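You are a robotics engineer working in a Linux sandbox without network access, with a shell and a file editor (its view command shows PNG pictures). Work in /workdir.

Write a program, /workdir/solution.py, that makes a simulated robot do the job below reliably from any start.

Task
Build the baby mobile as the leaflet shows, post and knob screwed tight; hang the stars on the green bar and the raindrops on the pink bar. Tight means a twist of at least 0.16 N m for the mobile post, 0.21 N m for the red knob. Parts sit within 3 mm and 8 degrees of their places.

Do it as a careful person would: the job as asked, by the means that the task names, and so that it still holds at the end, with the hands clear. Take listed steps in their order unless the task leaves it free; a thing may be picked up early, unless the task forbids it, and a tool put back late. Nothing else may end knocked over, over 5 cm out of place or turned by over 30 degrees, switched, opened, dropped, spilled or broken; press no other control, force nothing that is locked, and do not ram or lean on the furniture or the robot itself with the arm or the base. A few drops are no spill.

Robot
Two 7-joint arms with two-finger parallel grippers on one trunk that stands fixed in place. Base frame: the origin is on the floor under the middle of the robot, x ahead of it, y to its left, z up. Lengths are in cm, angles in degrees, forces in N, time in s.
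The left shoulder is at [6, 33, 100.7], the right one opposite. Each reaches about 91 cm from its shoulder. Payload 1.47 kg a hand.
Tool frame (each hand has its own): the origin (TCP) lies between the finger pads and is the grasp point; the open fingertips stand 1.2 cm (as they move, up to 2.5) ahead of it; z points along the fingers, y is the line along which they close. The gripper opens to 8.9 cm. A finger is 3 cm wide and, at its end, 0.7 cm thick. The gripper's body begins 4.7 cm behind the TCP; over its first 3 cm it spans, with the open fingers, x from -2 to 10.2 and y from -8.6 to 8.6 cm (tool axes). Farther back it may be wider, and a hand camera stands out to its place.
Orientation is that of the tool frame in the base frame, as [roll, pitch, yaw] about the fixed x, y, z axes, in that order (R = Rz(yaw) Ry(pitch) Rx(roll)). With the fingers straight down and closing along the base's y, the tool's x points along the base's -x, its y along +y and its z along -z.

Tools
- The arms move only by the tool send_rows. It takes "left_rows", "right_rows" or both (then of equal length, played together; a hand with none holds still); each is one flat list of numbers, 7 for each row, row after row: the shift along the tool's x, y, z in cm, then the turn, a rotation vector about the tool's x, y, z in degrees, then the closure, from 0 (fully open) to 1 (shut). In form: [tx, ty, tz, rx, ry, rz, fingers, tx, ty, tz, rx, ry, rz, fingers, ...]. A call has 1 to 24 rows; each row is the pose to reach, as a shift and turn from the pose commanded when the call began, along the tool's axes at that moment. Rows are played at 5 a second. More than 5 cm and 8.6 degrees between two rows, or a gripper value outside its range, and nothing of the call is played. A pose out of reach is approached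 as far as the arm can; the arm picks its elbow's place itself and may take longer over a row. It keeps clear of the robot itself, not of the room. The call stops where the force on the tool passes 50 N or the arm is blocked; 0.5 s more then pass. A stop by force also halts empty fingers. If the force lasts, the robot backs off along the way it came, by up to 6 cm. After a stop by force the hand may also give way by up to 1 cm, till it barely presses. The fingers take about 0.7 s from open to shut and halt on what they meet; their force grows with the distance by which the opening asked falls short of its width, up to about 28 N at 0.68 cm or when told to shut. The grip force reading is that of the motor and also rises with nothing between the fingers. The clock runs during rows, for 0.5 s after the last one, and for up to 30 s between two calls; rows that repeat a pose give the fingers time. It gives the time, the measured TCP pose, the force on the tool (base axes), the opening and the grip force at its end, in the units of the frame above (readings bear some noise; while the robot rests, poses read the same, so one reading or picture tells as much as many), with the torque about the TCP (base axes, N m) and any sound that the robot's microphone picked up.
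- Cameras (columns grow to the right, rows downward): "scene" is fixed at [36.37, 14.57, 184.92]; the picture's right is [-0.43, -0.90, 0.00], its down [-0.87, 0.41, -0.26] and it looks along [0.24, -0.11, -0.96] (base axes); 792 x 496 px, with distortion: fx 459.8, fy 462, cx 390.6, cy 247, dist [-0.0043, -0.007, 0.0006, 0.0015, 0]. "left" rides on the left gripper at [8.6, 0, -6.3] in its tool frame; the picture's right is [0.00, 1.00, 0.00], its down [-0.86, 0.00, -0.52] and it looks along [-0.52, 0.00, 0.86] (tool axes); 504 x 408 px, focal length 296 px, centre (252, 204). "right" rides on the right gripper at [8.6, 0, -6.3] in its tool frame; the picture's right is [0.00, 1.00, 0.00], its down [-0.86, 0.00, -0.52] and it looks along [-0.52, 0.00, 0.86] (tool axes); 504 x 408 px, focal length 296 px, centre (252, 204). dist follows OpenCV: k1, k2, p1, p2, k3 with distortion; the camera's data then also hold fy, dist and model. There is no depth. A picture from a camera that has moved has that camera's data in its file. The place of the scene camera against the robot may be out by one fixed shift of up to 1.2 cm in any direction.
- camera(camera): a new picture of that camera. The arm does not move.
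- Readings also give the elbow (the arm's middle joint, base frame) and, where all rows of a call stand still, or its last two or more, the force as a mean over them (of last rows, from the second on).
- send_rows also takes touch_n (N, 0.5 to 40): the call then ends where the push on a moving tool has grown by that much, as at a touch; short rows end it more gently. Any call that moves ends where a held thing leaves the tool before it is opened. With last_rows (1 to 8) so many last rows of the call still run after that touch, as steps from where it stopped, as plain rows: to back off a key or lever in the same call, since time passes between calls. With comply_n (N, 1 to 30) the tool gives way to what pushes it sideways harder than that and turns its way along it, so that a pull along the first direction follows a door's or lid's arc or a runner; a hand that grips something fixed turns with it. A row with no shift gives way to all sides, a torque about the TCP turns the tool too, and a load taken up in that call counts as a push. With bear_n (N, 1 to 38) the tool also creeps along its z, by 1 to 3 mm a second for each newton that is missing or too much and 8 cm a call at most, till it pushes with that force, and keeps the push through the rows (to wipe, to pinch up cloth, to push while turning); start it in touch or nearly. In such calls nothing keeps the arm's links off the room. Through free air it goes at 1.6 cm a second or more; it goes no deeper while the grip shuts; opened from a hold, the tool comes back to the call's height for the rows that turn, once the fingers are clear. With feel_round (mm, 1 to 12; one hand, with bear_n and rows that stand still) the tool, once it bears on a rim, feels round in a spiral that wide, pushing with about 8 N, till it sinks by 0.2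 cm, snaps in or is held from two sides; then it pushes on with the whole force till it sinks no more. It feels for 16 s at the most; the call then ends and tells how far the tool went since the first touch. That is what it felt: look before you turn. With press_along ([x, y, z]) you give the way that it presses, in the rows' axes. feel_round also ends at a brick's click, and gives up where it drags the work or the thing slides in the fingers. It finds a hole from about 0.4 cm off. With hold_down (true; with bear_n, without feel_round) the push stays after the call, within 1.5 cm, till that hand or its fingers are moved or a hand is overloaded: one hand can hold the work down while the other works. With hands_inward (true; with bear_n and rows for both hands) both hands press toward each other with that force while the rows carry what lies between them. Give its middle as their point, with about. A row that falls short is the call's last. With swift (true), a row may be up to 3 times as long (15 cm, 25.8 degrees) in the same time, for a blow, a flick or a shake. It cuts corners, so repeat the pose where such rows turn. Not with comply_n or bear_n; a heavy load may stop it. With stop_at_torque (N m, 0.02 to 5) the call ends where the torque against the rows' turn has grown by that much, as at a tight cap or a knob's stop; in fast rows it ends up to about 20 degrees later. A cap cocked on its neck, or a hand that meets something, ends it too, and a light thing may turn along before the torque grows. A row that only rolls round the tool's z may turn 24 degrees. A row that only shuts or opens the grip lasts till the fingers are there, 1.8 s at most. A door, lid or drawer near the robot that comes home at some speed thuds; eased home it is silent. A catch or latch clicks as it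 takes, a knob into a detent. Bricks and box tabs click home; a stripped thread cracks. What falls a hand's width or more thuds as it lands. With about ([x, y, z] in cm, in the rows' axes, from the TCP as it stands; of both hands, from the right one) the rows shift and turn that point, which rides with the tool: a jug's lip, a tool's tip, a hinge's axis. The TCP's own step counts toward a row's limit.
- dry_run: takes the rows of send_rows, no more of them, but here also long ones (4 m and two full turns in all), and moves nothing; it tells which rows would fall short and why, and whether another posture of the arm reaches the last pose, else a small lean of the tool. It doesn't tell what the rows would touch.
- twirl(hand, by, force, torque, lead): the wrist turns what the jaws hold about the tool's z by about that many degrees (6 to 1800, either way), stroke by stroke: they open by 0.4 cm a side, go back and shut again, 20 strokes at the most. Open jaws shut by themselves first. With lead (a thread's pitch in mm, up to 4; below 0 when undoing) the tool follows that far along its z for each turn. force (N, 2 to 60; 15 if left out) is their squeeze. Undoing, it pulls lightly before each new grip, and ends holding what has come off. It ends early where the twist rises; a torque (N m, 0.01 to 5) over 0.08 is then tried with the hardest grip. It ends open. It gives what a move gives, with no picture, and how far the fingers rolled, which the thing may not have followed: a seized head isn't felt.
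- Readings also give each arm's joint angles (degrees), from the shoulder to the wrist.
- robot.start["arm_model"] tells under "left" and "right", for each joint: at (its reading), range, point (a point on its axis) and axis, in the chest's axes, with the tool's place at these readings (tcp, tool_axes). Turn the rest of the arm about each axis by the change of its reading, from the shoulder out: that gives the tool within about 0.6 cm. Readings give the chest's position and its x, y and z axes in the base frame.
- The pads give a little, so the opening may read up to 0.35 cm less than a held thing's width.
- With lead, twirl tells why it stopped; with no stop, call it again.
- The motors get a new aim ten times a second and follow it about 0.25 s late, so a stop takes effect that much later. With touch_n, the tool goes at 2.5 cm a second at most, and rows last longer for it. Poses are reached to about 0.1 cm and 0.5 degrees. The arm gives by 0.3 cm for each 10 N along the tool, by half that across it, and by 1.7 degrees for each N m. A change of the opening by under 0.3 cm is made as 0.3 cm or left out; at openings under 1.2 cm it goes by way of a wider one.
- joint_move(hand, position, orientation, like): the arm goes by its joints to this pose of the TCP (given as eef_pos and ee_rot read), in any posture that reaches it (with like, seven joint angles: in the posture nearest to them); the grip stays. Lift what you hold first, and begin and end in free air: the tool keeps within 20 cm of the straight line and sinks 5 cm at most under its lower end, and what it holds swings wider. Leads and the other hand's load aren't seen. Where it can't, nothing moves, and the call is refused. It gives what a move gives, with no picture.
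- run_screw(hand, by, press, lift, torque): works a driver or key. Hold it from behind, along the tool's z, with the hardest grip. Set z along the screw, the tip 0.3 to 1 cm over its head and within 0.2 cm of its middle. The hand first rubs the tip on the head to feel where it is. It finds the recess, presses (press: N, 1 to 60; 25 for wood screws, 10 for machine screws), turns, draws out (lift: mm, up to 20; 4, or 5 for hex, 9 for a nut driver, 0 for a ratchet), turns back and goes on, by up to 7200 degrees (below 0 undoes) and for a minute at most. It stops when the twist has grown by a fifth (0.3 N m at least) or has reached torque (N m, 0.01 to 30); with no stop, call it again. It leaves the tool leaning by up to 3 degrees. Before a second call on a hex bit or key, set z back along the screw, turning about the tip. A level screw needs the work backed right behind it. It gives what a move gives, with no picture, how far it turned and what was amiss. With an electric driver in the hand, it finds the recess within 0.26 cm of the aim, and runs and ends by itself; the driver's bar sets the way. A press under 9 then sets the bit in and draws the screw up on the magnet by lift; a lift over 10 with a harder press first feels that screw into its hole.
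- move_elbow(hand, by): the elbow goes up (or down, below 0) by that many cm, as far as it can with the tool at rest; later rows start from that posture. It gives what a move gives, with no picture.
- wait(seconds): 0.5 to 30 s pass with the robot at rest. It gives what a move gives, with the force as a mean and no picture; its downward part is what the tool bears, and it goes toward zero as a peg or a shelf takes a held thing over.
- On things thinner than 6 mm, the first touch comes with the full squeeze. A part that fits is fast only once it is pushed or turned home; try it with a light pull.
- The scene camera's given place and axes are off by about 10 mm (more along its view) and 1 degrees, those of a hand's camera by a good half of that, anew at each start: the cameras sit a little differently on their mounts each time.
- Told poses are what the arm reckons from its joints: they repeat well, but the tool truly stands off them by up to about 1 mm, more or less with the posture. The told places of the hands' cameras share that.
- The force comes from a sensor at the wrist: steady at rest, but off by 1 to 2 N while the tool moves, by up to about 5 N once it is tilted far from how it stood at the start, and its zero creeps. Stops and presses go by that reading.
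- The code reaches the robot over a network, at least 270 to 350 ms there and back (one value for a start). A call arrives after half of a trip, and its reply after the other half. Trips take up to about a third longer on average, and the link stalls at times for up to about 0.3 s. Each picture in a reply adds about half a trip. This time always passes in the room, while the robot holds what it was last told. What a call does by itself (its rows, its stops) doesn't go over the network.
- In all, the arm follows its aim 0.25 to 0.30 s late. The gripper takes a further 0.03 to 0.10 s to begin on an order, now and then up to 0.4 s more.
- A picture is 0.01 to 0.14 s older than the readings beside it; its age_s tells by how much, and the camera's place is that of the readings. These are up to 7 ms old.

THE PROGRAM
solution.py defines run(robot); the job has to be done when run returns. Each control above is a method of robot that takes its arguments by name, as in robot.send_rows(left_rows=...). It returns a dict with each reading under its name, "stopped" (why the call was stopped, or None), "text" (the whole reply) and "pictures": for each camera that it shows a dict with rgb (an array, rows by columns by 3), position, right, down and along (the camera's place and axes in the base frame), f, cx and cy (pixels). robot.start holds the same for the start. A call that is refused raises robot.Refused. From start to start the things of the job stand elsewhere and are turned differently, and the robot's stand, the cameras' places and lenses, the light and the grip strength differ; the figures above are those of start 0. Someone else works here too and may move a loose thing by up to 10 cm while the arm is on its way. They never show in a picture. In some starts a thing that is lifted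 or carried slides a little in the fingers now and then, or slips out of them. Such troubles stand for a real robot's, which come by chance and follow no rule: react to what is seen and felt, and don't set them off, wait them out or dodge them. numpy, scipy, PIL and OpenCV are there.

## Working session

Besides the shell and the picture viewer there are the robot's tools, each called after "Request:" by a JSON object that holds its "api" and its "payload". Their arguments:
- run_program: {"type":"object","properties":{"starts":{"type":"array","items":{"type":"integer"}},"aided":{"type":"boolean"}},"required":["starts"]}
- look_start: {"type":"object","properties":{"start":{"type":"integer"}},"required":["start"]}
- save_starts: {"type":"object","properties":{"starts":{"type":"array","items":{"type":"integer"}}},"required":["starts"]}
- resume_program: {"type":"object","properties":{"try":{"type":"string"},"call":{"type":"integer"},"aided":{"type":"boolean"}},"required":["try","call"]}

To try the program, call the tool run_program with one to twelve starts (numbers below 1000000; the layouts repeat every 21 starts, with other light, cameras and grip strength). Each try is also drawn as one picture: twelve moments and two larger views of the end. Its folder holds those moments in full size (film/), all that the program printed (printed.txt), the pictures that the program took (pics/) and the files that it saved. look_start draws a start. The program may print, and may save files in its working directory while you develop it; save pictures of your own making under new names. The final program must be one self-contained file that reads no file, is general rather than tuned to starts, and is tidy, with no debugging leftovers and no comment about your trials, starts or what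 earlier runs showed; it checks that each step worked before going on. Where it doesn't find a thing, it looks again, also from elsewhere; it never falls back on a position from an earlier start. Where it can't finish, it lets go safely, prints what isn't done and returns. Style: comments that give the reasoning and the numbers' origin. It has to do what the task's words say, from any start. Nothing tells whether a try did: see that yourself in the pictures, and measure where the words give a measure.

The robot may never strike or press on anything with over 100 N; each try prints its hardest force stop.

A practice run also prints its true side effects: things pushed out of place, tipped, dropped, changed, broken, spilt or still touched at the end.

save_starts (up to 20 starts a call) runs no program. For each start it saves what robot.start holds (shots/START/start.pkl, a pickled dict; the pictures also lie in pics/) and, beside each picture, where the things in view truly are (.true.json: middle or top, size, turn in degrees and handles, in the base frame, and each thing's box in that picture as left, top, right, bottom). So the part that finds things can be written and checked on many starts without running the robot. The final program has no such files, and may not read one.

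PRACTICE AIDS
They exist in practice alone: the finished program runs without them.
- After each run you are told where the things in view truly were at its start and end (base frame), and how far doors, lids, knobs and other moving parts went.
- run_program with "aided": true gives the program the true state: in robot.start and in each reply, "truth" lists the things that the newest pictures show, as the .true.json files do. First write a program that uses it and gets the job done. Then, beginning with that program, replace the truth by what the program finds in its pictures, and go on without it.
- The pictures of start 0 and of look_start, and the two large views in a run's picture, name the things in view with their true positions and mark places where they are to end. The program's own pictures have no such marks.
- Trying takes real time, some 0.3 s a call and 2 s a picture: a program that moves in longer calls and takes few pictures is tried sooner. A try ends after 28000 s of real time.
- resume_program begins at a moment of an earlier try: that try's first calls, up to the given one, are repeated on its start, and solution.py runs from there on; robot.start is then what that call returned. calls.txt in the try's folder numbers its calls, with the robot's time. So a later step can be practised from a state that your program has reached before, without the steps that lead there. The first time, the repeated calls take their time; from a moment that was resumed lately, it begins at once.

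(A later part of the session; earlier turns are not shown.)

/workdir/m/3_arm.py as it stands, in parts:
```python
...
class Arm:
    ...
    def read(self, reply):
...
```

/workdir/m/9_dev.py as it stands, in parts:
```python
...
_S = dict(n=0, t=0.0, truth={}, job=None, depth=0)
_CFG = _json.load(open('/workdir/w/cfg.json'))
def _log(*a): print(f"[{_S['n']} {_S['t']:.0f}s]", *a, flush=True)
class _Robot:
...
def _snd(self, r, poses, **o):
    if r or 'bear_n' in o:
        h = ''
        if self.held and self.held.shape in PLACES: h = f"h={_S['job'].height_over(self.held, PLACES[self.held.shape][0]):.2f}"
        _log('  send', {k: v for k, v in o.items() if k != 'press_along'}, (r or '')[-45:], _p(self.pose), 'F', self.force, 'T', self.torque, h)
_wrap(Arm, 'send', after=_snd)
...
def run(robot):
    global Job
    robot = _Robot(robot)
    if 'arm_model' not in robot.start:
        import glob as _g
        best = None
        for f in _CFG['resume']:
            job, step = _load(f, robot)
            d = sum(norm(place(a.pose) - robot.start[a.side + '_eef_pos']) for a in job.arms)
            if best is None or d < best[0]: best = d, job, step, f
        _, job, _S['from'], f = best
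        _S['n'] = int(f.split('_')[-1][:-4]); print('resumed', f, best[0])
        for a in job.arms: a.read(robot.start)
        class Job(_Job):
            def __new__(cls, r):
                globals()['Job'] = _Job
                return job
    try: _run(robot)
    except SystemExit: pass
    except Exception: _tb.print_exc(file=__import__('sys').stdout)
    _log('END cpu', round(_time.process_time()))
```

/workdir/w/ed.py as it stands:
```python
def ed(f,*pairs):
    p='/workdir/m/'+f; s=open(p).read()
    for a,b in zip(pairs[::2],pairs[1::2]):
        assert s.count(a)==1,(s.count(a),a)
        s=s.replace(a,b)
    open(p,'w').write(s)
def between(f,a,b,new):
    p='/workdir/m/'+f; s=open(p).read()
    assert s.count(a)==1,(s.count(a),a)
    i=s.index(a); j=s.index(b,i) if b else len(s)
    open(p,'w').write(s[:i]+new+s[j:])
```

Request:
{"api": "run_program", "payload": {"starts": [1,3,4,9,13,14], "aided": true}}

```text
start 1: the program ran to its end; ended at 1586 s after 885 calls; force stops 0; side effects: none; picture: runs/017_start1/film.png
truly, at the start (base frame, cm): mobile foot middle [59.3, 4.0, 75.9], turned 12.0 degrees; mobile drum middle [71.2, 40.8, 75.5], turned -175.0 degrees; green cross bar middle [52.3, 29.5, 74.8], turned 79.0 degrees; pink cross bar middle [59.9, 33.7, 74.8], turned 90.0 degrees; wooden star middle [56.5, -15.1, 74.8], turned -95.0 degrees; wooden star middle [70.6, -22.1, 74.8], turned -86.0 degrees; wooden raindrop middle [59.2, -27.3, 74.8], turned -70.0 degrees; wooden raindrop middle [69.0, -12.5, 74.8], turned -91.0 degrees; mobile post middle [78.3, 28.0, 75.6], turned 163.0 degrees; red knob middle [72.2, 17.9, 75.4], turned -134.0 degrees
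truly, at the end (base frame, cm): mobile foot middle [59.4, -13.3, 75.9], turned -93.0 degrees; mobile drum middle [59.4, -13.3, 94.9], turned -10.0 degrees; green cross bar middle [59.4, -13.3, 97.2], turned -149.0 degrees; pink cross bar middle [59.4, -13.3, 97.2], turned 119.0 degrees; wooden star middle [53.5, -22.2, 74.8], turned -129.0 degrees; wooden star middle [70.8, -22.8, 74.8], turned -91.0 degrees; wooden raindrop middle [59.2, -27.3, 74.8], turned -70.0 degrees; wooden raindrop middle [72.7, -16.7, 74.8], turned -78.0 degrees; mobile post middle [59.4, -13.3, 87.8], turned -141.0 degrees; red knob middle [59.4, -13.3, 99.4], turned -64.0 degrees
  -19.4]  err [ 0.04 -0.01  0.19] tyaw 75.0 ttilt 0
[795 1412s] tighten knob 0.28
[805 1426s]   believe knob True sup 0.91 n 114 [58.46 -0.2  99.35] [  0.6   2.  -19.4]  err [-0.04 -0.   -0.05] tyaw 75.0 ttilt 0
[810 1434s]   grip left True 3.19/3.2 [ 58.45  -0.16 101.  ] [179.8   0.3 107.4] F [-0.4  0.7  0.9]
[811 1438s]   send {'bear_n': 5, 'stop_at_torque': 0.09} l; the commanded pose is now the measured one [ 58.85   0.16 100.48] [-180.     0.5 -124.4] F [-0.1  3.8  2.1] T [-0.04  0.08 -0.03] 
[818 1449s]   grip left False 0.00/3.2 [ 58.34  -0.33 101.48] [-179.8    0.5  107.8] F [-2.1 -0.9 12.1]
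[818 1449s] TROUBLE the fingers did not get the knob < tighten < screw
Trying again, since the fingers did not get the knob.
[818 1449s] withdraw left
[820 1454s] withdraw right
[820 1454s] === STEP 6 screw knob 0.28
[820 1454s] tighten knob 0.28
[830 1471s]   believe knob False sup 0.03 n 4 [58.23  0.26 99.33] [  0.6   2.  -19.4]  err [-2.67  6.76 -0.08] tyaw 65.0 ttilt 0
[830 1471s] TROUBLE the knob is not where it was < tighten < screw
Trying again, since the knob is not where it was.
[830 1471s] withdraw left
[831 1474s] withdraw right
[831 1474s] === STEP 6 screw knob 0.28
[831 1474s] find foot
[841 1492s]   believe foot False sup 0.42 n 379 [60.38 -9.64 73.95] [ -0.2  -0.  -53.4]  err [-0.01  0.07 -0.1 ] tyaw 7.0 ttilt 0
[848 1513s]   believe foot True sup 0.86 n 736 [54.   -9.1  73.94] [ 0.2  0.1 51.3]  err [-0.09  0.   -0.11] tyaw -68.0 ttilt 0
[848 1513s] find knob
[858 1535s]   believe knob True sup 0.87 n 52 [54.04 -9.02 99.05] [ 2.3  3.1 49.7]  err [-0.06  0.08 -0.36] tyaw -42.0 ttilt 0
[858 1535s] tighten knob 0.28
[870 1556s]   believe knob True sup 0.93 n 116 [54.12 -9.11 99.35] [ 2.3  3.1 49.7]  err [ 0.02 -0.01 -0.05] tyaw -42.0 ttilt 0
[875 1564s]   grip left True 3.17/3.2 [ 54.21  -9.13 101.12] [-179.8    0.    98.5] F [-2.4  1.4  1.3]
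[876 1567s]   send {'bear_n': 5, 'stop_at_torque': 0.09} l; the commanded pose is now the measured one [ 54.5   -8.89 100.57] [-179.5   -0.2  -77.8] F [0.3 0.9 0.7] T [-0.12  0.02  0.01] 
[881 1576s] TROUBLE the left arm did not arrive: out of reach < play < line < settle < roll_to < tighten < screw
Trying again, since the left arm did not arrive: out of reach.
[881 1576s] withdraw left
[882 1579s] withdraw right
[882 1579s] give_up 
Not done: screwing the knob tight, hanging the first star, hanging the second star, hanging the first raindrop, hanging the second raindrop, the last check.
[885 1586s] END cpu 88

start 3: the program ran to its end; ended at 1946 s after 1118 calls; force stops 0; side effects: none; picture: runs/017_start3/film.png
truly, at the start (base frame, cm): mobile foot middle [62.2, -7.1, 75.9], turned -156.0 degrees; mobile drum middle [85.5, 25.6, 75.5], turned 71.0 degrees; green cross bar middle [53.8, 23.6, 74.8], turned 78.0 degrees; pink cross bar middle [73.7, 33.9, 74.8], turned -95.0 degrees; wooden star middle [58.8, -22.9, 74.8], turned -70.0 degrees; wooden star middle [70.3, -30.0, 74.8], turned -90.0 degrees; wooden raindrop middle [70.7, -38.9, 74.8], turned -75.0 degrees; wooden raindrop middle [71.8, -21.7, 74.8], turned -87.0 degrees; mobile post middle [87.1, -0.1, 75.6], turned 26.0 degrees; red knob middle [69.4, 7.5, 75.4], turned 142.0 degrees; leaflet middle [88.7, -41.4, 87.3], turned -91.0 degrees
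truly, at the end (base frame, cm): mobile foot middle [66.2, 4.0, 75.9], turned 37.0 degrees; mobile drum middle [66.1, 4.0, 94.9], turned -72.0 degrees; green cross bar middle [66.2, 4.1, 97.2], turned -141.0 degrees; pink cross bar middle [66.2, 4.1, 97.2], turned -51.0 degrees; wooden star middle [58.8, -22.9, 74.8], turned -70.0 degrees; wooden star middle [70.3, -30.0, 74.8], turned -90.0 degrees; wooden raindrop middle [70.7, -38.9, 74.8], turned -75.0 degrees; wooden raindrop middle [71.8, -21.7, 74.8], turned -87.0 degrees; mobile post middle [66.2, 4.0, 87.8], turned -113.0 degrees; red knob middle [66.2, 4.0, 99.4], turned -35.0 degrees
9 -2.59 -0.09] tyaw -58.0 ttilt 0
[1049 1806s] TROUBLE the knob is not where it was < tighten < screw
Trying again, since the knob is not where it was.
[1049 1806s] withdraw left
[1050 1810s] withdraw right
[1050 1810s] === STEP 6 screw knob 0.28
[1050 1810s] find foot
[1060 1831s] TROUBLE the left arm did not arrive: out of reach < play < travel < go < inspect < find < locate_both < screw
Trying again, since the left arm did not arrive: out of reach.
[1060 1831s] withdraw left
[1061 1833s]   send {'touch_n': 6} l; the commanded pose is now the measured one [45.44  3.15 99.19] [-159.2    0.4 -115.6] F [ 1.2 -1.   1.5] T [0.16 0.07 0.05] 
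[1061 1833s] withdraw right
[1061 1833s] === STEP 6 screw knob 0.28
[1061 1833s] find foot
[1071 1855s]   believe foot True sup 0.72 n 365 [57.46  7.57 74.06] [  -0.2   -0.  -161.4]  err [0.36 0.26 0.01] tyaw 19.0 ttilt 0
[1071 1855s] find knob
[1079 1876s]   believe knob True sup 0.90 n 52 [56.96  7.5  99.06] [   0.5   -3.  -161.7]  err [-0.14  0.2  -0.34] tyaw -46.0 ttilt 0
[1079 1876s] tighten knob 0.28
[1088 1890s]   believe knob True sup 0.89 n 111 [57.12  7.45 99.3 ] [   0.5   -3.  -161.7]  err [ 0.02  0.15 -0.1 ] tyaw -46.0 ttilt 0
[1093 1898s]   grip left True 3.17/3.2 [ 57.17   7.46 101.12] [-179.8   -0.1  113.2] F [-1.9 -0.4  0.1]
[1094 1901s]   send {'bear_n': 5, 'stop_at_torque': 0.09} l; the commanded pose is now the measured one [ 57.6    7.54 100.78] [-178.8    0.8 -129.4] F [ 0.5 -0.9 -0.1] T [0.15 0.08 0.01] 
[1101 1914s]   send {} l; the commanded pose is now the measured one [57.05  8.18 99.12] [-179.3   -1.4  113.7] F [ 0.4 -0.8 -0.3] T [0.15 0.08 0.01] 
[1101 1914s]   grip left False 0.00/3.2 [57.05  8.18 99.12] [-179.3   -1.4  113.7] F [ 0.4 -0.8 -0.3]
[1101 1914s] TROUBLE the fingers did not get the knob < tighten < screw
Trying again, since the fingers did not get the knob.
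[1101 1914s] withdraw left
[1103 1918s] withdraw right
[1103 1918s] === STEP 6 screw knob 0.28
[1103 1918s] tighten knob 0.28
[1114 1935s]   believe knob False sup 0.00 n 0 [57.05  7.48 99.31] [   0.5   -3.  -161.7]  err [-9.15  3.48 -0.1 ] tyaw -35.0 ttilt 0
[1114 1935s] TROUBLE the knob is not where it was < tighten < screw
Trying again, since the knob is not where it was.
[1114 1935s] withdraw left
[1115 1938s] withdraw right
[1115 1938s] give_up 
Not done: screwing the knob tight, hanging the first star, hanging the second star, hanging the first raindrop, hanging the second raindrop, the last check.
[1118 1945s] END cpu 120

start 4: the program ran to its end; ended at 1094 s after 581 calls; force stops 0; side effects: none; picture: runs/017_start4/film.png
truly, at the start (base frame, cm): mobile foot middle [63.3, -7.3, 75.9], turned 106.0 degrees; mobile drum middle [80.1, 20.3, 75.5], turned -78.0 degrees; green cross bar middle [59.3, 19.0, 74.8], turned -89.0 degrees; pink cross bar middle [65.2, 21.0, 74.8], turned -90.0 degrees; wooden star middle [62.3, -23.3, 74.8], turned -89.0 degrees; wooden star middle [80.3, -36.8, 74.8], turned -77.0 degrees; wooden raindrop middle [67.1, -34.6, 74.8], turned -115.0 degrees; wooden raindrop middle [75.9, -21.6, 74.8], turned -106.0 degrees; mobile post middle [71.7, 15.6, 75.6], turned -102.0 degrees; red knob middle [79.2, 0.3, 75.4], turned 50.0 degrees
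truly, at the end (base frame, cm): mobile foot middle [72.7, 15.8, 77.4], turned 111.0 degrees; mobile drum middle [80.1, 20.3, 75.5], turned -78.0 degrees; green cross bar middle [90.1, 10.0, 74.8], turned 0.0 degrees; pink cross bar middle [80.1, -10.1, 74.8], turned -150.0 degrees; wooden star middle [62.3, -23.3, 74.8], turned -89.0 degrees; wooden star middle [80.3, -36.8, 74.8], turned -77.0 degrees; wooden raindrop middle [67.1, -34.6, 74.8], turned -115.0 degrees; wooden raindrop middle [75.9, -21.6, 74.8], turned -106.0 degrees; mobile post middle [70.2, 14.3, 89.0], turned -173.0 degrees; red knob middle [79.2, 0.3, 75.4], turned 50.0 degrees
ieve post None
[558 1036s]   believe post None
[565 1053s]   believe post False sup 0.07 n 11 [73.53 16.12 77.81] [ 1.   1.8 -1.5]  err [3.68 1.62 0.21] tyaw -173.0 ttilt 14
[574 1070s]   believe post True sup 0.81 n 67 [72.76 15.95 76.34] [ 5.1 -3.  -1.5]  err [ 1.94  0.64 -1.32] tyaw -173.0 ttilt 14
[574 1070s] tighten post 0.24
[574 1070s]   no route [72.76 15.95 98.27] [180.    0.  -54.3]
[574 1070s] TROUBLE the left arm has no free way < travel < go < hover < tighten < screw
Trying again, since the left arm has no free way.
[574 1070s] withdraw left
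[575 1074s] withdraw right
[575 1074s] === STEP 2 screw post 0.24
[575 1074s] tighten post 0.24
[575 1074s]   no route [72.76 15.95 98.27] [180.    0.  -54.3]
[575 1074s] TROUBLE the left arm has no free way < travel < go < hover < tighten < screw
Trying again, since the left arm has no free way.
[575 1074s] withdraw left
[576 1078s] withdraw right
[576 1078s] === STEP 2 screw post 0.24
[576 1078s] tighten post 0.24
[576 1078s]   no route [72.76 15.95 98.27] [180.    0.  -54.3]
[576 1078s] TROUBLE the left arm has no free way < travel < go < hover < tighten < screw
Trying again, since the left arm has no free way.
[576 1078s] withdraw left
[577 1081s] withdraw right
[577 1081s] === STEP 2 screw post 0.24
[577 1081s] tighten post 0.24
[577 1081s]   no route [72.76 15.95 98.27] [180.    0.  -54.3]
[577 1081s] TROUBLE the left arm has no free way < travel < go < hover < tighten < screw
Trying again, since the left arm has no free way.
[577 1081s] withdraw left
[578 1084s] withdraw right
[578 1084s] === STEP 2 screw post 0.24
[578 1084s] tighten post 0.24
[578 1084s]   no route [72.76 15.95 98.27] [180.    0.  -54.3]
[578 1084s] TROUBLE the left arm has no free way < travel < go < hover < tighten < screw
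Trying again, since the left arm has no free way.
[578 1084s] withdraw left
[579 1087s] withdraw right
[579 1087s] === STEP 2 screw post 0.24
[579 1087s] tighten post 0.24
[579 1087s]   no route [72.76 15.95 98.27] [180.    0.  -54.3]
[579 1087s] TROUBLE the left arm has no free way < travel < go < hover < tighten < screw
Trying again, since the left arm has no free way.
[579 1087s] withdraw left
[580 1090s] withdraw right
[580 1090s] give_up 
Not done: screwing the post tight, stacking the drum, stacking the green bar, stacking the pink bar, screwing the knob tight, hanging the first star, hanging the second star, hanging the first raindrop, hanging the second raindrop, the last check.
[581 1094s] END cpu 82

start 9: the program ran to its end; ended at 685 s after 399 calls; force stops 0; side effects: none; picture: runs/017_start9/film.png
truly, at the start (base frame, cm): mobile foot middle [62.3, 3.4, 75.9], turned 175.0 degrees; mobile drum middle [77.3, 31.8, 75.5], turned -176.0 degrees; green cross bar middle [55.1, 37.7, 74.8], turned 93.0 degrees; pink cross bar middle [60.2, 31.0, 74.8], turned -90.0 degrees; wooden star middle [58.5, -11.5, 74.8], turned -67.0 degrees; wooden star middle [76.2, -23.3, 74.8], turned -127.0 degrees; wooden raindrop middle [60.8, -22.8, 74.8], turned -74.0 degrees; wooden raindrop middle [77.9, -9.1, 74.8], turned -83.0 degrees; mobile post middle [73.6, 21.3, 75.6], turned 0.0 degrees; red knob middle [84.1, -0.2, 75.4], turned 27.0 degrees
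truly, at the end (base frame, cm): mobile foot middle [60.5, 4.7, 75.9], turned 162.0 degrees; mobile drum middle [60.5, 4.7, 94.9], turned 153.0 degrees; green cross bar middle [60.5, 4.7, 97.2], turned 147.0 degrees; pink cross bar middle [60.5, 4.7, 97.2], turned 58.0 degrees; wooden star middle [58.5, -11.5, 74.8], turned -67.0 degrees; wooden star middle [76.2, -23.3, 74.8], turned -127.0 degrees; wooden raindrop middle [60.8, -22.8, 74.8], turned -74.0 degrees; wooden raindrop middle [77.9, -9.1, 74.8], turned -83.0 degrees; mobile post middle [60.5, 4.7, 87.8], turned 62.0 degrees; red knob middle [84.1, -0.2, 75.4], turned 27.0 degrees
ush < move_aside < fetch < start_thread < screw
Trying again, since the knob is out of reach.
[389 666s] withdraw left
[390 668s] withdraw right
[390 668s] === STEP 6 screw knob 0.28
[390 668s] start_thread knob
[390 668s] move_aside knob 
[390 668s] push knob
[390 668s] TROUBLE the knob is out of reach < push < move_aside < fetch < start_thread < screw
Trying again, since the knob is out of reach.
[390 668s] withdraw left
[391 670s] withdraw right
[391 670s] === STEP 6 screw knob 0.28
[391 670s] start_thread knob
[391 670s] move_aside knob 
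[391 670s] push knob
[391 670s] TROUBLE the knob is out of reach < push < move_aside < fetch < start_thread < screw
Trying again, since the knob is out of reach.
[391 670s] withdraw left
[392 671s] withdraw right
[392 671s] === STEP 6 screw knob 0.28
[392 671s] start_thread knob
[392 671s] move_aside knob 
[392 671s] push knob
[392 671s] TROUBLE the knob is out of reach < push < move_aside < fetch < start_thread < screw
Trying again, since the knob is out of reach.
[392 671s] withdraw left
[393 673s] withdraw right
[393 673s] === STEP 6 screw knob 0.28
[393 673s] start_thread knob
[393 673s] move_aside knob 
[393 673s] push knob
[393 673s] TROUBLE the knob is out of reach < push < move_aside < fetch < start_thread < screw
Trying again, since the knob is out of reach.
[393 673s] withdraw left
[394 674s] withdraw right
[394 674s] === STEP 6 screw knob 0.28
[394 674s] start_thread knob
[394 674s] move_aside knob 
[394 674s] push knob
[394 674s] TROUBLE the knob is out of reach < push < move_aside < fetch < start_thread < screw
Trying again, since the knob is out of reach.
[394 674s] withdraw left
[395 676s] withdraw right
[395 676s] === STEP 6 screw knob 0.28
[395 676s] start_thread knob
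[395 676s] move_aside knob 
[395 676s] push knob
[395 676s] TROUBLE the knob is out of reach < push < move_aside < fetch < start_thread < screw
Trying again, since the knob is out of reach.
[395 676s] withdraw left
[396 678s] withdraw right
[396 678s] === STEP 6 screw knob 0.28
[396 678s] start_thread knob
[396 678s] move_aside knob 
[396 678s] push knob
[396 678s] TROUBLE the knob is out of reach < push < move_aside < fetch < start_thread < screw
Trying again, since the knob is out of reach.
[396 678s] withdraw left
[397 679s] withdraw right
[397 679s] give_up 
Not done: screwing the knob tight, hanging the first star, hanging the second star, hanging the first raindrop, hanging the second raindrop, the last check.
[399 685s] END cpu 77

start 13: the program ran to its end; ended at 667 s after 320 calls; force stops 0; side effects: none; picture: runs/017_start13/film.png
truly, at the start (base frame, cm): mobile foot middle [63.3, -14.4, 75.9], turned 73.0 degrees; mobile drum middle [72.0, 17.5, 75.5], turned -160.0 degrees; green cross bar middle [53.6, 12.9, 74.8], turned -85.0 degrees; pink cross bar middle [62.9, 12.1, 74.8], turned -83.0 degrees; wooden star middle [58.5, -31.9, 74.8], turned -60.0 degrees; wooden star middle [71.6, -42.5, 74.8], turned -115.0 degrees; wooden raindrop middle [57.0, -47.5, 74.8], turned -100.0 degrees; wooden raindrop middle [71.9, -30.3, 74.8], turned -111.0 degrees; mobile post middle [86.9, -13.7, 75.6], turned -153.0 degrees; red knob middle [82.7, -1.8, 75.4], turned -42.0 degrees
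truly, at the end (base frame, cm): mobile foot middle [58.0, 1.9, 75.9], turned 75.0 degrees; mobile drum middle [72.0, 17.5, 75.5], turned -160.0 degrees; green cross bar middle [72.5, 5.0, 74.8], turned -60.0 degrees; pink cross bar middle [60.0, 17.5, 74.8], turned -150.0 degrees; wooden star middle [58.5, -31.9, 74.8], turned -60.0 degrees; wooden star middle [71.6, -42.5, 74.8], turned -115.0 degrees; wooden raindrop middle [57.0, -47.5, 74.8], turned -100.0 degrees; wooden raindrop middle [71.9, -30.3, 74.8], turned -111.0 degrees; mobile post middle [55.0, 22.5, 85.4], turned -153.0 degrees
4.7] T [-0.16 -0.17  0.  ] h=1.32
[295 589s] TROUBLE the thread did not take the post < start_thread < screw
Trying again, since the thread did not take the post.
[295 589s] withdraw left
[296 592s] withdraw right
[296 592s] === STEP 2 screw post 0.24
[296 592s] start_thread post
[298 593s]   believe post True sup 0.89 n 105 [ 1.17  0.03 18.24] [177.5   4.2 -30. ] held err [-0.04  0.21 -0.05] tyaw 116.0 ttilt 2
[298 593s]   in hand [ 1.22  0.02 18.14] [177.7   3.9 -30. ] first [-0.07  0.01 18.48] [179.9   0.2 -30.1] err [-0.04  0.08  0.05] tyaw 116.0 ttilt 2
[298 593s]   fetched left goal tool [58.2   1.84 94.63] [-179.9    4.6  -27.6] in hand [ 1.22  0.02 18.14] [177.7   3.9 -30. ]
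[298 593s] bring left 
[304 604s]   believe post True sup 0.93 n 100 [ 0.43  0.11 18.16] [178.9   1.1 -30.3] held err [-0.02 -0.19 -0.01] tyaw -84.0 ttilt 0
[304 604s]   in hand [ 0.49  0.1  18.06] [179.1   0.8 -30.2] first [-0.07  0.01 18.48] [179.9   0.2 -30.1] err [ 0.02 -0.06  0.09] tyaw -84.0 ttilt 0
[304 604s]   mobile [58.02  1.97 74.05] [0.  0.  2.4] err [ 0.02  0.07 -0.  ] tyaw 75.0 ttilt 0
[308 611s]   send {'touch_n': 3.0}  the row's line, as far along as the tool got [58.    1.81 95.99] [-179.6    1.6   69.4] F [-0.8  0.6  0.8] T [-0.1  -0.14  0.01] h=1.47
[309 616s]   send {'bear_n': 5}  [57.9   2.07 95.94] [-179.6    1.9  -91. ] F [-2.5 -0.1  4.4] T [-0.1  -0.09  0.  ] h=1.42
[309 616s] TROUBLE the thread did not take the post < start_thread < screw
Trying again, since the thread did not take the post.
[309 616s] withdraw left
[310 619s] withdraw right
[310 619s] give_up 
[310 619s] move_aside post 
[310 619s] set_down left 
[313 654s]   believe post True sup 0.96 n 165 [ 1.14  0.35 18.13] [176.7   3.3 -30.1] held err [-0.11 -0.   -0.01] tyaw -154.0 ttilt 3
[313 654s]   in hand [ 1.19  0.34 18.03] [176.9   3.  -30. ] first [-0.07  0.01 18.48] [179.9   0.2 -30.1] err [0.01 0.01 0.1 ] tyaw -154.0 ttilt 3
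[315 659s]   send {'touch_n': 3.0}  the row's line, as far along as the tool got [55.09 22.47 92.18] [-178.8    4.     0.1] F [-0.7  0.7  0.6] T [-0.12 -0.12  0.01] h=-2.34
[319 664s]   believe post True sup 0.95 n 191 [54.97 22.54 74.01] [-0.1 -0.2 32.7]  err [-0.07  0.03  0.01] tyaw -153.0 ttilt 0
Not done: screwing the post tight, stacking the drum, stacking the green bar, stacking the pink bar, screwing the knob tight, hanging the first star, hanging the second star, hanging the first raindrop, hanging the second raindrop, the last check.
[320 667s] END cpu 211

start 14: the program ran to its end; ended at 1187 s after 633 calls; force stops 0; side effects: none; picture: runs/017_start14/film.png
truly, at the start (base frame, cm): mobile foot middle [66.3, -8.8, 75.9], turned -73.0 degrees; mobile drum middle [84.1, -18.5, 75.5], turned 48.0 degrees; green cross bar middle [57.0, 22.0, 74.8], turned -89.0 degrees; pink cross bar middle [80.7, 5.7, 74.8], turned -8.0 degrees; wooden star middle [58.2, -28.3, 74.8], turned -83.0 degrees; wooden star middle [71.2, -40.5, 74.8], turned -95.0 degrees; wooden raindrop middle [59.8, -42.0, 74.8], turned -71.0 degrees; wooden raindrop middle [78.7, -28.6, 74.8], turned -113.0 degrees; mobile post middle [50.7, -12.8, 75.6], turned -98.0 degrees; red knob middle [71.9, 20.1, 75.4], turned 97.0 degrees
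truly, at the end (base frame, cm): mobile foot middle [59.1, 3.3, 75.9], turned 73.0 degrees; mobile drum middle [59.2, 3.3, 94.9], turned -17.0 degrees; green cross bar middle [59.2, 3.3, 97.2], turned -60.0 degrees; pink cross bar middle [80.7, 5.7, 74.8], turned -8.0 degrees; wooden star middle [58.2, -28.3, 74.8], turned -83.0 degrees; wooden star middle [71.2, -40.5, 74.8], turned -95.0 degrees; wooden raindrop middle [59.8, -42.0, 74.8], turned -71.0 degrees; wooden raindrop middle [78.7, -28.6, 74.8], turned -113.0 degrees; mobile post middle [59.1, 3.3, 87.8], turned -73.0 degrees; red knob middle [71.9, 20.1, 75.4], turned 97.0 degrees
1156s] === STEP 5 stack pink bar
[623 1156s] move_aside pink bar 
[623 1156s] push pink bar
[623 1156s] TROUBLE the pink bar is out of reach < push < move_aside < fetch < stack
Trying again, since the pink bar is out of reach.
[623 1156s] withdraw left
[624 1162s] withdraw right
[624 1162s] === STEP 5 stack pink bar
[624 1162s] move_aside pink bar 
[624 1162s] push pink bar
[624 1162s] TROUBLE the pink bar is out of reach < push < move_aside < fetch < stack
Trying again, since the pink bar is out of reach.
[624 1162s] withdraw left
[625 1164s] withdraw right
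[625 1164s] === STEP 5 stack pink bar
[625 1164s] move_aside pink bar 
[625 1164s] push pink bar
[625 1164s] TROUBLE the pink bar is out of reach < push < move_aside < fetch < stack
Trying again, since the pink bar is out of reach.
[625 1164s] withdraw left
[626 1167s] withdraw right
[626 1167s] === STEP 5 stack pink bar
[626 1167s] move_aside pink bar 
[626 1167s] push pink bar
[626 1167s] TROUBLE the pink bar is out of reach < push < move_aside < fetch < stack
Trying again, since the pink bar is out of reach.
[626 1167s] withdraw left
[627 1170s] withdraw right
[627 1170s] === STEP 5 stack pink bar
[627 1170s] move_aside pink bar 
[627 1170s] push pink bar
[627 1170s] TROUBLE the pink bar is out of reach < push < move_aside < fetch < stack
Trying again, since the pink bar is out of reach.
[627 1170s] withdraw left
[628 1174s] withdraw right
[628 1174s] === STEP 5 stack pink bar
[628 1174s] move_aside pink bar 
[628 1174s] push pink bar
[628 1174s] TROUBLE the pink bar is out of reach < push < move_aside < fetch < stack
Trying again, since the pink bar is out of reach.
[628 1174s] withdraw left
[629 1176s] withdraw right
[629 1176s] === STEP 5 stack pink bar
[629 1176s] move_aside pink bar 
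[629 1176s] push pink bar
[629 1176s] TROUBLE the pink bar is out of reach < push < move_aside < fetch < stack
Trying again, since the pink bar is out of reach.
[629 1176s] withdraw left
[630 1178s] withdraw right
[630 1178s] === STEP 5 stack pink bar
[630 1178s] move_aside pink bar 
[630 1178s] push pink bar
[630 1178s] TROUBLE the pink bar is out of reach < push < move_aside < fetch < stack
Trying again, since the pink bar is out of reach.
[630 1178s] withdraw left
[631 1181s] withdraw right
[631 1181s] give_up 
Not done: stacking the pink bar, screwing the knob tight, hanging the first star, hanging the second star, hanging the first raindrop, hanging the second raindrop, the last check.
[633 1187s] END cpu 103
```

```bash
cd /workdir; python - <<'EOF'
exec(open('/workdir/w/ed.py').read())
ed('9_dev.py',"""def _log(*a): print(f"[{_S['n']} {_S['t']:.0f}s]", *a, flush=True)""","""import builtins as _bi
def print(*a, **k):
    with open('log.txt', 'a') as f: _bi.print(*a, file=f)
def _log(*a): print(f"[{_S['n']} {_S['t']:.0f}s]", *a)""",
"except Exception: _tb.print_exc(file=__import__('sys').stdout)","except Exception: print(_tb.format_exc()); _bi.print(_tb.format_exc()[-600:])",
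"(r or '')[-45:]","(r or '')[:50]")
EOF
cat > w/L <<'EOF'
#!/bin/bash
# L run_start from to : compact log between call numbers
f=/workdir/runs/$1/log.txt; [ -f $f ] || f=/workdir/runs/$1/printed.txt
awk -v a=${2:-0} -v b=${3:-99999} '{ if (match($0,/^\[[0-9]+ /)) n=substr($0,2,RLENGTH-2)+0; if (n>=a && n<=b) print }' $f | grep -v "^Trying\|withdraw\|^Done" | sed -e "s/ the row's line, as far along as the tool got//; s/; the commanded pose is now the measured one//; s/'//g; s/  */ /g; s/\[ /[/g; s/ \]/]/g; s/ [0-9]*s\]/]/; s/believe //; s/ True sup//; s/ttilt/tt/; s/tyaw/ty/" | cut -c1-${W:-170}
EOF
chmod +x w/L; grep -n "STEP\|TROUBLE" runs/017_start1/printed.txt | cut -c1-130 | head -30; w/L 017_start1 150 480 | grep -v "held err" | head -90
```

```text
1:[0 0s] === STEP 0 survey 
13:[47 90s] === STEP 1 place_foot 
15:[47 90s] === STEP 2 screw post 0.24
74:[241 460s] TROUBLE the post does not get tight < tighten < screw
78:[242 463s] === STEP 2 screw post 0.24
87:[277 517s] === STEP 3 stack drum
103:[312 581s] === STEP 4 stack green bar
121:[355 649s] === STEP 5 stack pink bar
138:[394 711s] === STEP 6 screw knob 0.28
163:[467 836s] TROUBLE the left arm did not arrive: out of reach < play < roll_to < tighten < screw
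167:[468 839s] === STEP 6 screw knob 0.28
180:[518 926s] TROUBLE the left arm did not arrive: out of reach < play < roll_to < tighten < screw
184:[519 929s] === STEP 6 screw knob 0.28
193:[553 987s] TROUBLE the left arm did not arrive: out of reach < play < roll_to < tighten < screw
197:[554 990s] === STEP 6 screw knob 0.28
206:[588 1051s] TROUBLE the left arm did not arrive: out of reach < play < roll_to < tighten < screw
210:[589 1054s] === STEP 6 screw knob 0.28
242:[702 1246s] === STEP 6 screw knob 0.28
256:[757 1336s] TROUBLE the fingers did not get the knob < tighten < screw
260:[759 1340s] === STEP 6 screw knob 0.28
263:[770 1358s] TROUBLE the knob is not where it was < tighten < screw
267:[771 1362s] === STEP 6 screw knob 0.28
277:[818 1449s] TROUBLE the fingers did not get the knob < tighten < screw
281:[820 1454s] === STEP 6 screw knob 0.28
284:[830 1471s] TROUBLE the knob is not where it was < tighten < screw
288:[831 1474s] === STEP 6 screw knob 0.28
298:[881 1576s] TROUBLE the left arm did not arrive: out of reach < play < line < settle < roll_to < tighten < screw
[151] grip left True 2.47/2.5 [59.28 4.01 95.12] [179.9 0.1 111.3] F [-0.4 0.2 0.3]
[152] send {bear_n: 23, stop_at_torque: 0.24} [59.22 3.93 94.63] [179.9 0.5 51.6] F [-8.9 3.8 23.1] T [-0.07 0.63 0.04] 
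[159] grip left True 2.47/2.5 [59.29 4.03 95.01] [179.8 -0.2 111.2] F [1.7 0.7 0.]
[160] send {bear_n: 28, stop_at_torque: 0.24} [59.23 3.94 94.62] [179.8 0.5 51.8] F [-7.8 5.2 28.1] T [0.3 0.69 0.04] 
[167] grip left True 2.47/2.5 [59.21 4.21 94.79] [179.9 0. 111.8] F [0.6 0.4 0.4]
[168] send {bear_n: 5, stop_at_torque: 0.09} [59.21 4.05 94.69] [-179.9 -0.2 -168.7] F [-4.9 2.6 6.3] T [-0.03 0.21 0.01] 
[175] grip left True 2.47/2.5 [59.33 4.04 94.95] [-180. -0.2 111.6] F [2.9 0.4 0.4]
[176] send {bear_n: 5, stop_at_torque: 0.09} d [59.25 4.05 94.93] [179.7 -0.1 32.7] F [1.3 1.2 0.4] T [-0.04 0.01 -0.03] 
[183] grip left True 2.47/2.5 [59.33 4.05 94.9] [-180. 0.1 111.4] F [1.6 0.4 0.2]
[184] send {bear_n: 18, stop_at_torque: 0.24} [59.26 4. 94.53] [179.9 -0.3 51.6] F [-5.7 3.6 17.] T [0.07 0.08 0.05] 
[191] grip left True 2.47/2.5 [59.31 4.14 94.9] [-179.9 0.4 111.2] F [2.5 0.3 0.3]
[192] send {bear_n: 23, stop_at_torque: 0.24} [59.25 4. 94.52] [179.5 0.4 51.8] F [-6.4 7.7 22.5] T [-0.07 0.66 0.03] 
[199] grip left True 2.47/2.5 [59.32 4.16 94.86] [-179.9 -0.1 111.5] F [2.8 0.7 0.3]
[200] send {bear_n: 28, stop_at_torque: 0.24} d [59.36 4.08 94.53] [179.6 0.5 111.6] F [0.3 1. 0.7] T [-0.04 0. -0.01] 
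[207] grip left True 2.47/2.5 [59.36 4.02 94.92] [179.8 -0.4 111.6] F [1.6 0.7 0.7]
[208] send {bear_n: 33, stop_at_torque: 0.24} d [59.4 3.96 94.54] [179.6 0.9 107.9] F [-1.1 0.2 1.] T [-0.11 0.05 -0.04] 
[214] grip left True 2.47/2.5 [59.31 4.08 94.83] [180. -0.1 111.9] F [2.6 1. 0.3]
[215] send {bear_n: 38, stop_at_torque: 0.24} [59.7 3.97 94.5] [179.3 0.9 51.4] F [-1.6 6.8 39.1] T [-0.48 1.35 0.04] 
[222] grip left True 2.47/2.5 [59.06 3.99 94.55] [179.9 -0.1 111.5] F [1.9 -0.6 11.5]
[223] send {bear_n: 5, stop_at_torque: 0.09} [59.13 4.21 94.54] [179.9 -0.5 -168.1] F [0.6 1.5 4.6] T [-0.11 0.02 0.22] 
[230] grip left True 2.47/2.5 [59.14 4.06 94.85] [179.7 0.2 111.5] F [-2.4 0. 0.5]
[231] send {bear_n: 5, stop_at_torque: 0.09} d [59.52 4.03 94.49] [179.9 -0.1 -33.] F [0.3 0. 1.3] T [-0.02 0.02 -0.21] 
[238] grip left True 2.52/2.5 [59.39 4.01 94.99] [180. 0. 111.3] F [4.1 1.8 2.4]
[239] send {bear_n: 18, stop_at_torque: 0.24} [59.57 3.9 94.53] [179.5 -0.1 51.7] F [7.4 0.1 12.7] T [0.1 -0.03 0.03] 
[241] TROUBLE the post does not get tight < tighten < screw
[242] === STEP 2 screw post 0.24
[242] tighten post 0.24
[251] post 0.89 n 190 [59.01 3.2 76.47] [0.3 0.1 -13.6] err [0.01 0.04 0.07] ty -151.0 tt 0
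[256] grip left True 2.47/2.5 [59.07 3.04 94.92] [-179.8 -0.2 110.9] F [-0.4 0.2 1.5]
[257] send {bear_n: 5, stop_at_torque: 0.09} d [58.97 3.14 94.89] [179.8 0.2 110.7] F [0.2 1.6 0.7] T [-0.09 0.05 -0.12] 
[264] grip left True 2.47/2.5 [59.06 3.05 94.86] [-179.7 -0.2 110.7] F [0.9 0.8 0.4]
[265] send {bear_n: 18, stop_at_torque: 0.24} d [59.04 2.96 94.51] [179.5 0.8 103.] F [-0.3 0.5 0.5] T [-0.08 -0.01 -0.26] 
[277] misfit post [-0. -0.02 0.13] [-0.1 0. 0.1] err [0.01 0. 0.02] ty -149.0 tt 0
[277] === STEP 3 stack drum
[277] take left drum 
[281] drum 0.90 n 141 [71.16 40.82 75.42] [0.3 -0.1 0.5] err [-0.04 0.02 -0.08] ty -175.0 tt 0
[284] drum 0.91 n 308 [71.15 40.82 75.47] [0.3 0.3 -1.] err [-0.05 0.02 -0.03] ty -175.0 tt 0
[290] grip left True 5.57/5.6 [71.17 40.83 76.77] [180. 0.3 -0.7] F [0.4 0.4 0.7]
[295] in hand [-0.01 -0. 1.3] [180. 0. 0.] first [-0.24 -0.01 1.38] [-180. -1.7 0.1] err [0.02 -0.03 -0.01] ty -175.0 tt 0
[295] fetched left goal tool [59.02 3.1 96.22] [180. 0. -29.4] in hand [-0.01 -0. 1.3] [180. 0. 0.]
[295] bring left 
[301] in hand [-0.01 -0. 1.3] [180. 0. 0.] first [-0.24 -0.01 1.38] [-180. -1.7 0.1] err [0.02 0.05 -0.05] ty 157.0 tt 1
[301] mobile [59.05 3.08 74.03] [0. 0. 0.1] err [0.05 -0.02 -0.02] ty -99.0 tt 0
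[301] lower left drum 
[308] send {touch_n: 2.5} [59.07 3.03 96.14] [179.9 0.3 -29.9] F [0.3 0.4 1.] T [-0.04 0.02 0.01] h=-0.09
[312] misfit drum [-0.01 -0.01 -0.11] [0.4 0.9 0.2] err [-0.05 0.08 0.03] ty 156.0 tt 0
[312] === STEP 4 stack green bar
[312] take left green bar 
[316] green bar 0.97 n 188 [52.34 29.53 74.79] [0. 0.2 79.3] err [0.04 0.03 -0.01] ty 79.0 tt 0
[319] green bar 0.99 n 379 [52.34 29.54 74.84] [0. 0.2 79.3] err [0.04 0.04 0.03] ty 79.0 tt 0
[325] grip left True 2.40/2.4 [51.31 23.88 76.95] [-179.8 0.2 79.7] F [0.5 0.1 0.5]
[330] in hand [5.76 0. 2.09] [180. 0. -0.] first [5.75 0. 1.98] [179.9 0.6 -0.] err [0. 0.02 -0.02] ty 80.0 tt 0
[330] fetched left goal tool [53.29 3.07 99.32] [180. 0. 0.1] in hand [5.76 0. 2.09] [180. 0. -0.]
[330] bring left 
[336] in hand [5.76 0. 2.09] [180. 0. -0.] first [5.75 0. 1.98] [179.9 0.6 -0.] err [0. -0.06 0.01] ty 0.0 tt 1
[336] mobile [59.04 3.03 73.93] [0. 0. 0.6] err [0.04 -0.07 -0.12] ty -99.0 tt 0
[336] lower left green bar 
[342] send {touch_n: 2.5} [53.28 2.95 100.73] [180. 0. 0.5] F [0.5 0.9 0.6] T [0. 0.11 0.05] h=1.50
[346] send {touch_n: 2.5} [53.3 3. 100.64] [180. 0.2 0.4] F [0.6 0.8 -0.3] T [-0.01 0.13 0.03] h=1.39
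[351] send {touch_n: 2.5} [53.25 2.95 99.29] [-179.8 -0.1 0.5] F [0.3 0.3 0.9] T [-0.03 0.08 0.01] h=0.07
[355] misfit green bar [-0.01 -0. 0.06] [0.2 0.3 0.4] err [0.04 0.03 -0.07] ty 0.0 tt 0
[355] === STEP 5 stack pink bar
[355] take left pink bar 
[358] pink bar 0.97 n 175 [59.94 33.68 74.84] [0.4 -0. -89.5] err [0.04 -0.02 0.04] ty 90.0 tt 0
[361] pink bar 0.98 n 351 [59.94 33.68 74.91] [0.3 0. -89.5] err [0.04 -0.02 0.12] ty 90.0 tt 0
[367] grip left True 2.40/2.4 [59.92 27.9 76.97] [179.5 0.5 90.9] F [0.7 0. 0.5]
[372] in hand [5.8 0. 2.01] [180. -0.5 180.] first [5.78 0.02 1.95] [179.9 -0.9 -179.8] err [-0.05 0.04 0.07] ty 91.0 tt 0
[372] fetched left goal tool [58.99 8.81 99.19] [180. 0.5 -89.5] in hand [5.8 0. 2.01] [180. -0.5 180.]
[372] bring left 
[379] in hand [5.8 0. 2.01] [180. -0.5 180.] first [5.78 0.02 1.95] [179.9 -0.9 -179.8] err [0.01 0. 0.13] ty -90.0 tt 0
[379] mobile [59.05 3.07 74.01] [0. 0. 0.5] err [0.05 -0.03 -0.04] ty -99.0 tt 0
[379] lower left pink bar 
[385] send {touch_n: 2.5} [59. 8.88 100.14] [179.8 0.5 -89.2] F [0.5 0.4 1.5] T [-0.09 0.08 0.01] h=0.87
[390] send {touch_n: 2.5} [58.99 8.83 99.36] [-179.8 0.5 -89.3] F [0.6 0.1 0.7] T [-0.04 0.07 0.02] h=0.09
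[394] misfit pink bar [-0.01 -0. 0.09] [0.2 0.3 0.6] err [-0.05 -0.03 0.02] ty -89.0 tt 0
[394] === STEP 6 screw knob 0.28
[394] start_thread knob
[394] take left knob 
[398] knob 0.91 n 52 [72.2 17.92 75.32] [-0. -0. -0.2] err [0. 0.02 -0.08] ty -134.0 tt 0
[401] knob 0.96 n 113 [72.18 17.93 75.35] [-0. 0. -1.4] err [-0.02 0.03 -0.06] ty -134.0 tt 0
[407] grip left True 3.17/3.2 [72.23 18. 77.86] [180. 0.3 -16.6] F [0.1 0.6 0.7]
[412] in hand [-0.02 0. 2.51] [179.9 0.3 -15.] first [-0. -0.01 2.42] [-179.9 -0.1 -15.] err [-0.05 -0. -0.1] ty -134.0 tt 0
[412] fetched left goal tool [59.08 3.06 101.92] [180. 0.3 -14.5] in hand [-0.02 0. 2.51] [179.9 0.3 -15.]
[412] bring left 
[418] in hand [-0.02 0. 2.51] [179.9 0.3 -15.] first [-0. -0.01 2.42] [-179.9 -0.1 -15.] err [-0.03 -0.05 0.] ty -47.0 tt 0
[418] mobile [59.02 3.03 74.07] [0. 0. 0.4] err [0.02 -0.07 0.02] ty -99.0 tt 0
[422] send {touch_n: 3.0} [59.05 3.07 102.62] [-179.9 0.4 70.2] F [-0.1 0.8 0.5] T [-0.05 -0.02 0.03] h=0.64
[423] send {bear_n: 5} [59.09 3.06 102.57] [-179.7 0.6 -89.7] F [0. 2.9 4.6] T [0.02 0.15 0.02] h=0.59
[425] tighten knob 0.28
[434] knob 0.92 n 115 [59.09 3.1 100.08] [0.4 0.2 -74.7] err [-0.01 0. -0.03] ty 153.0 tt 0
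```

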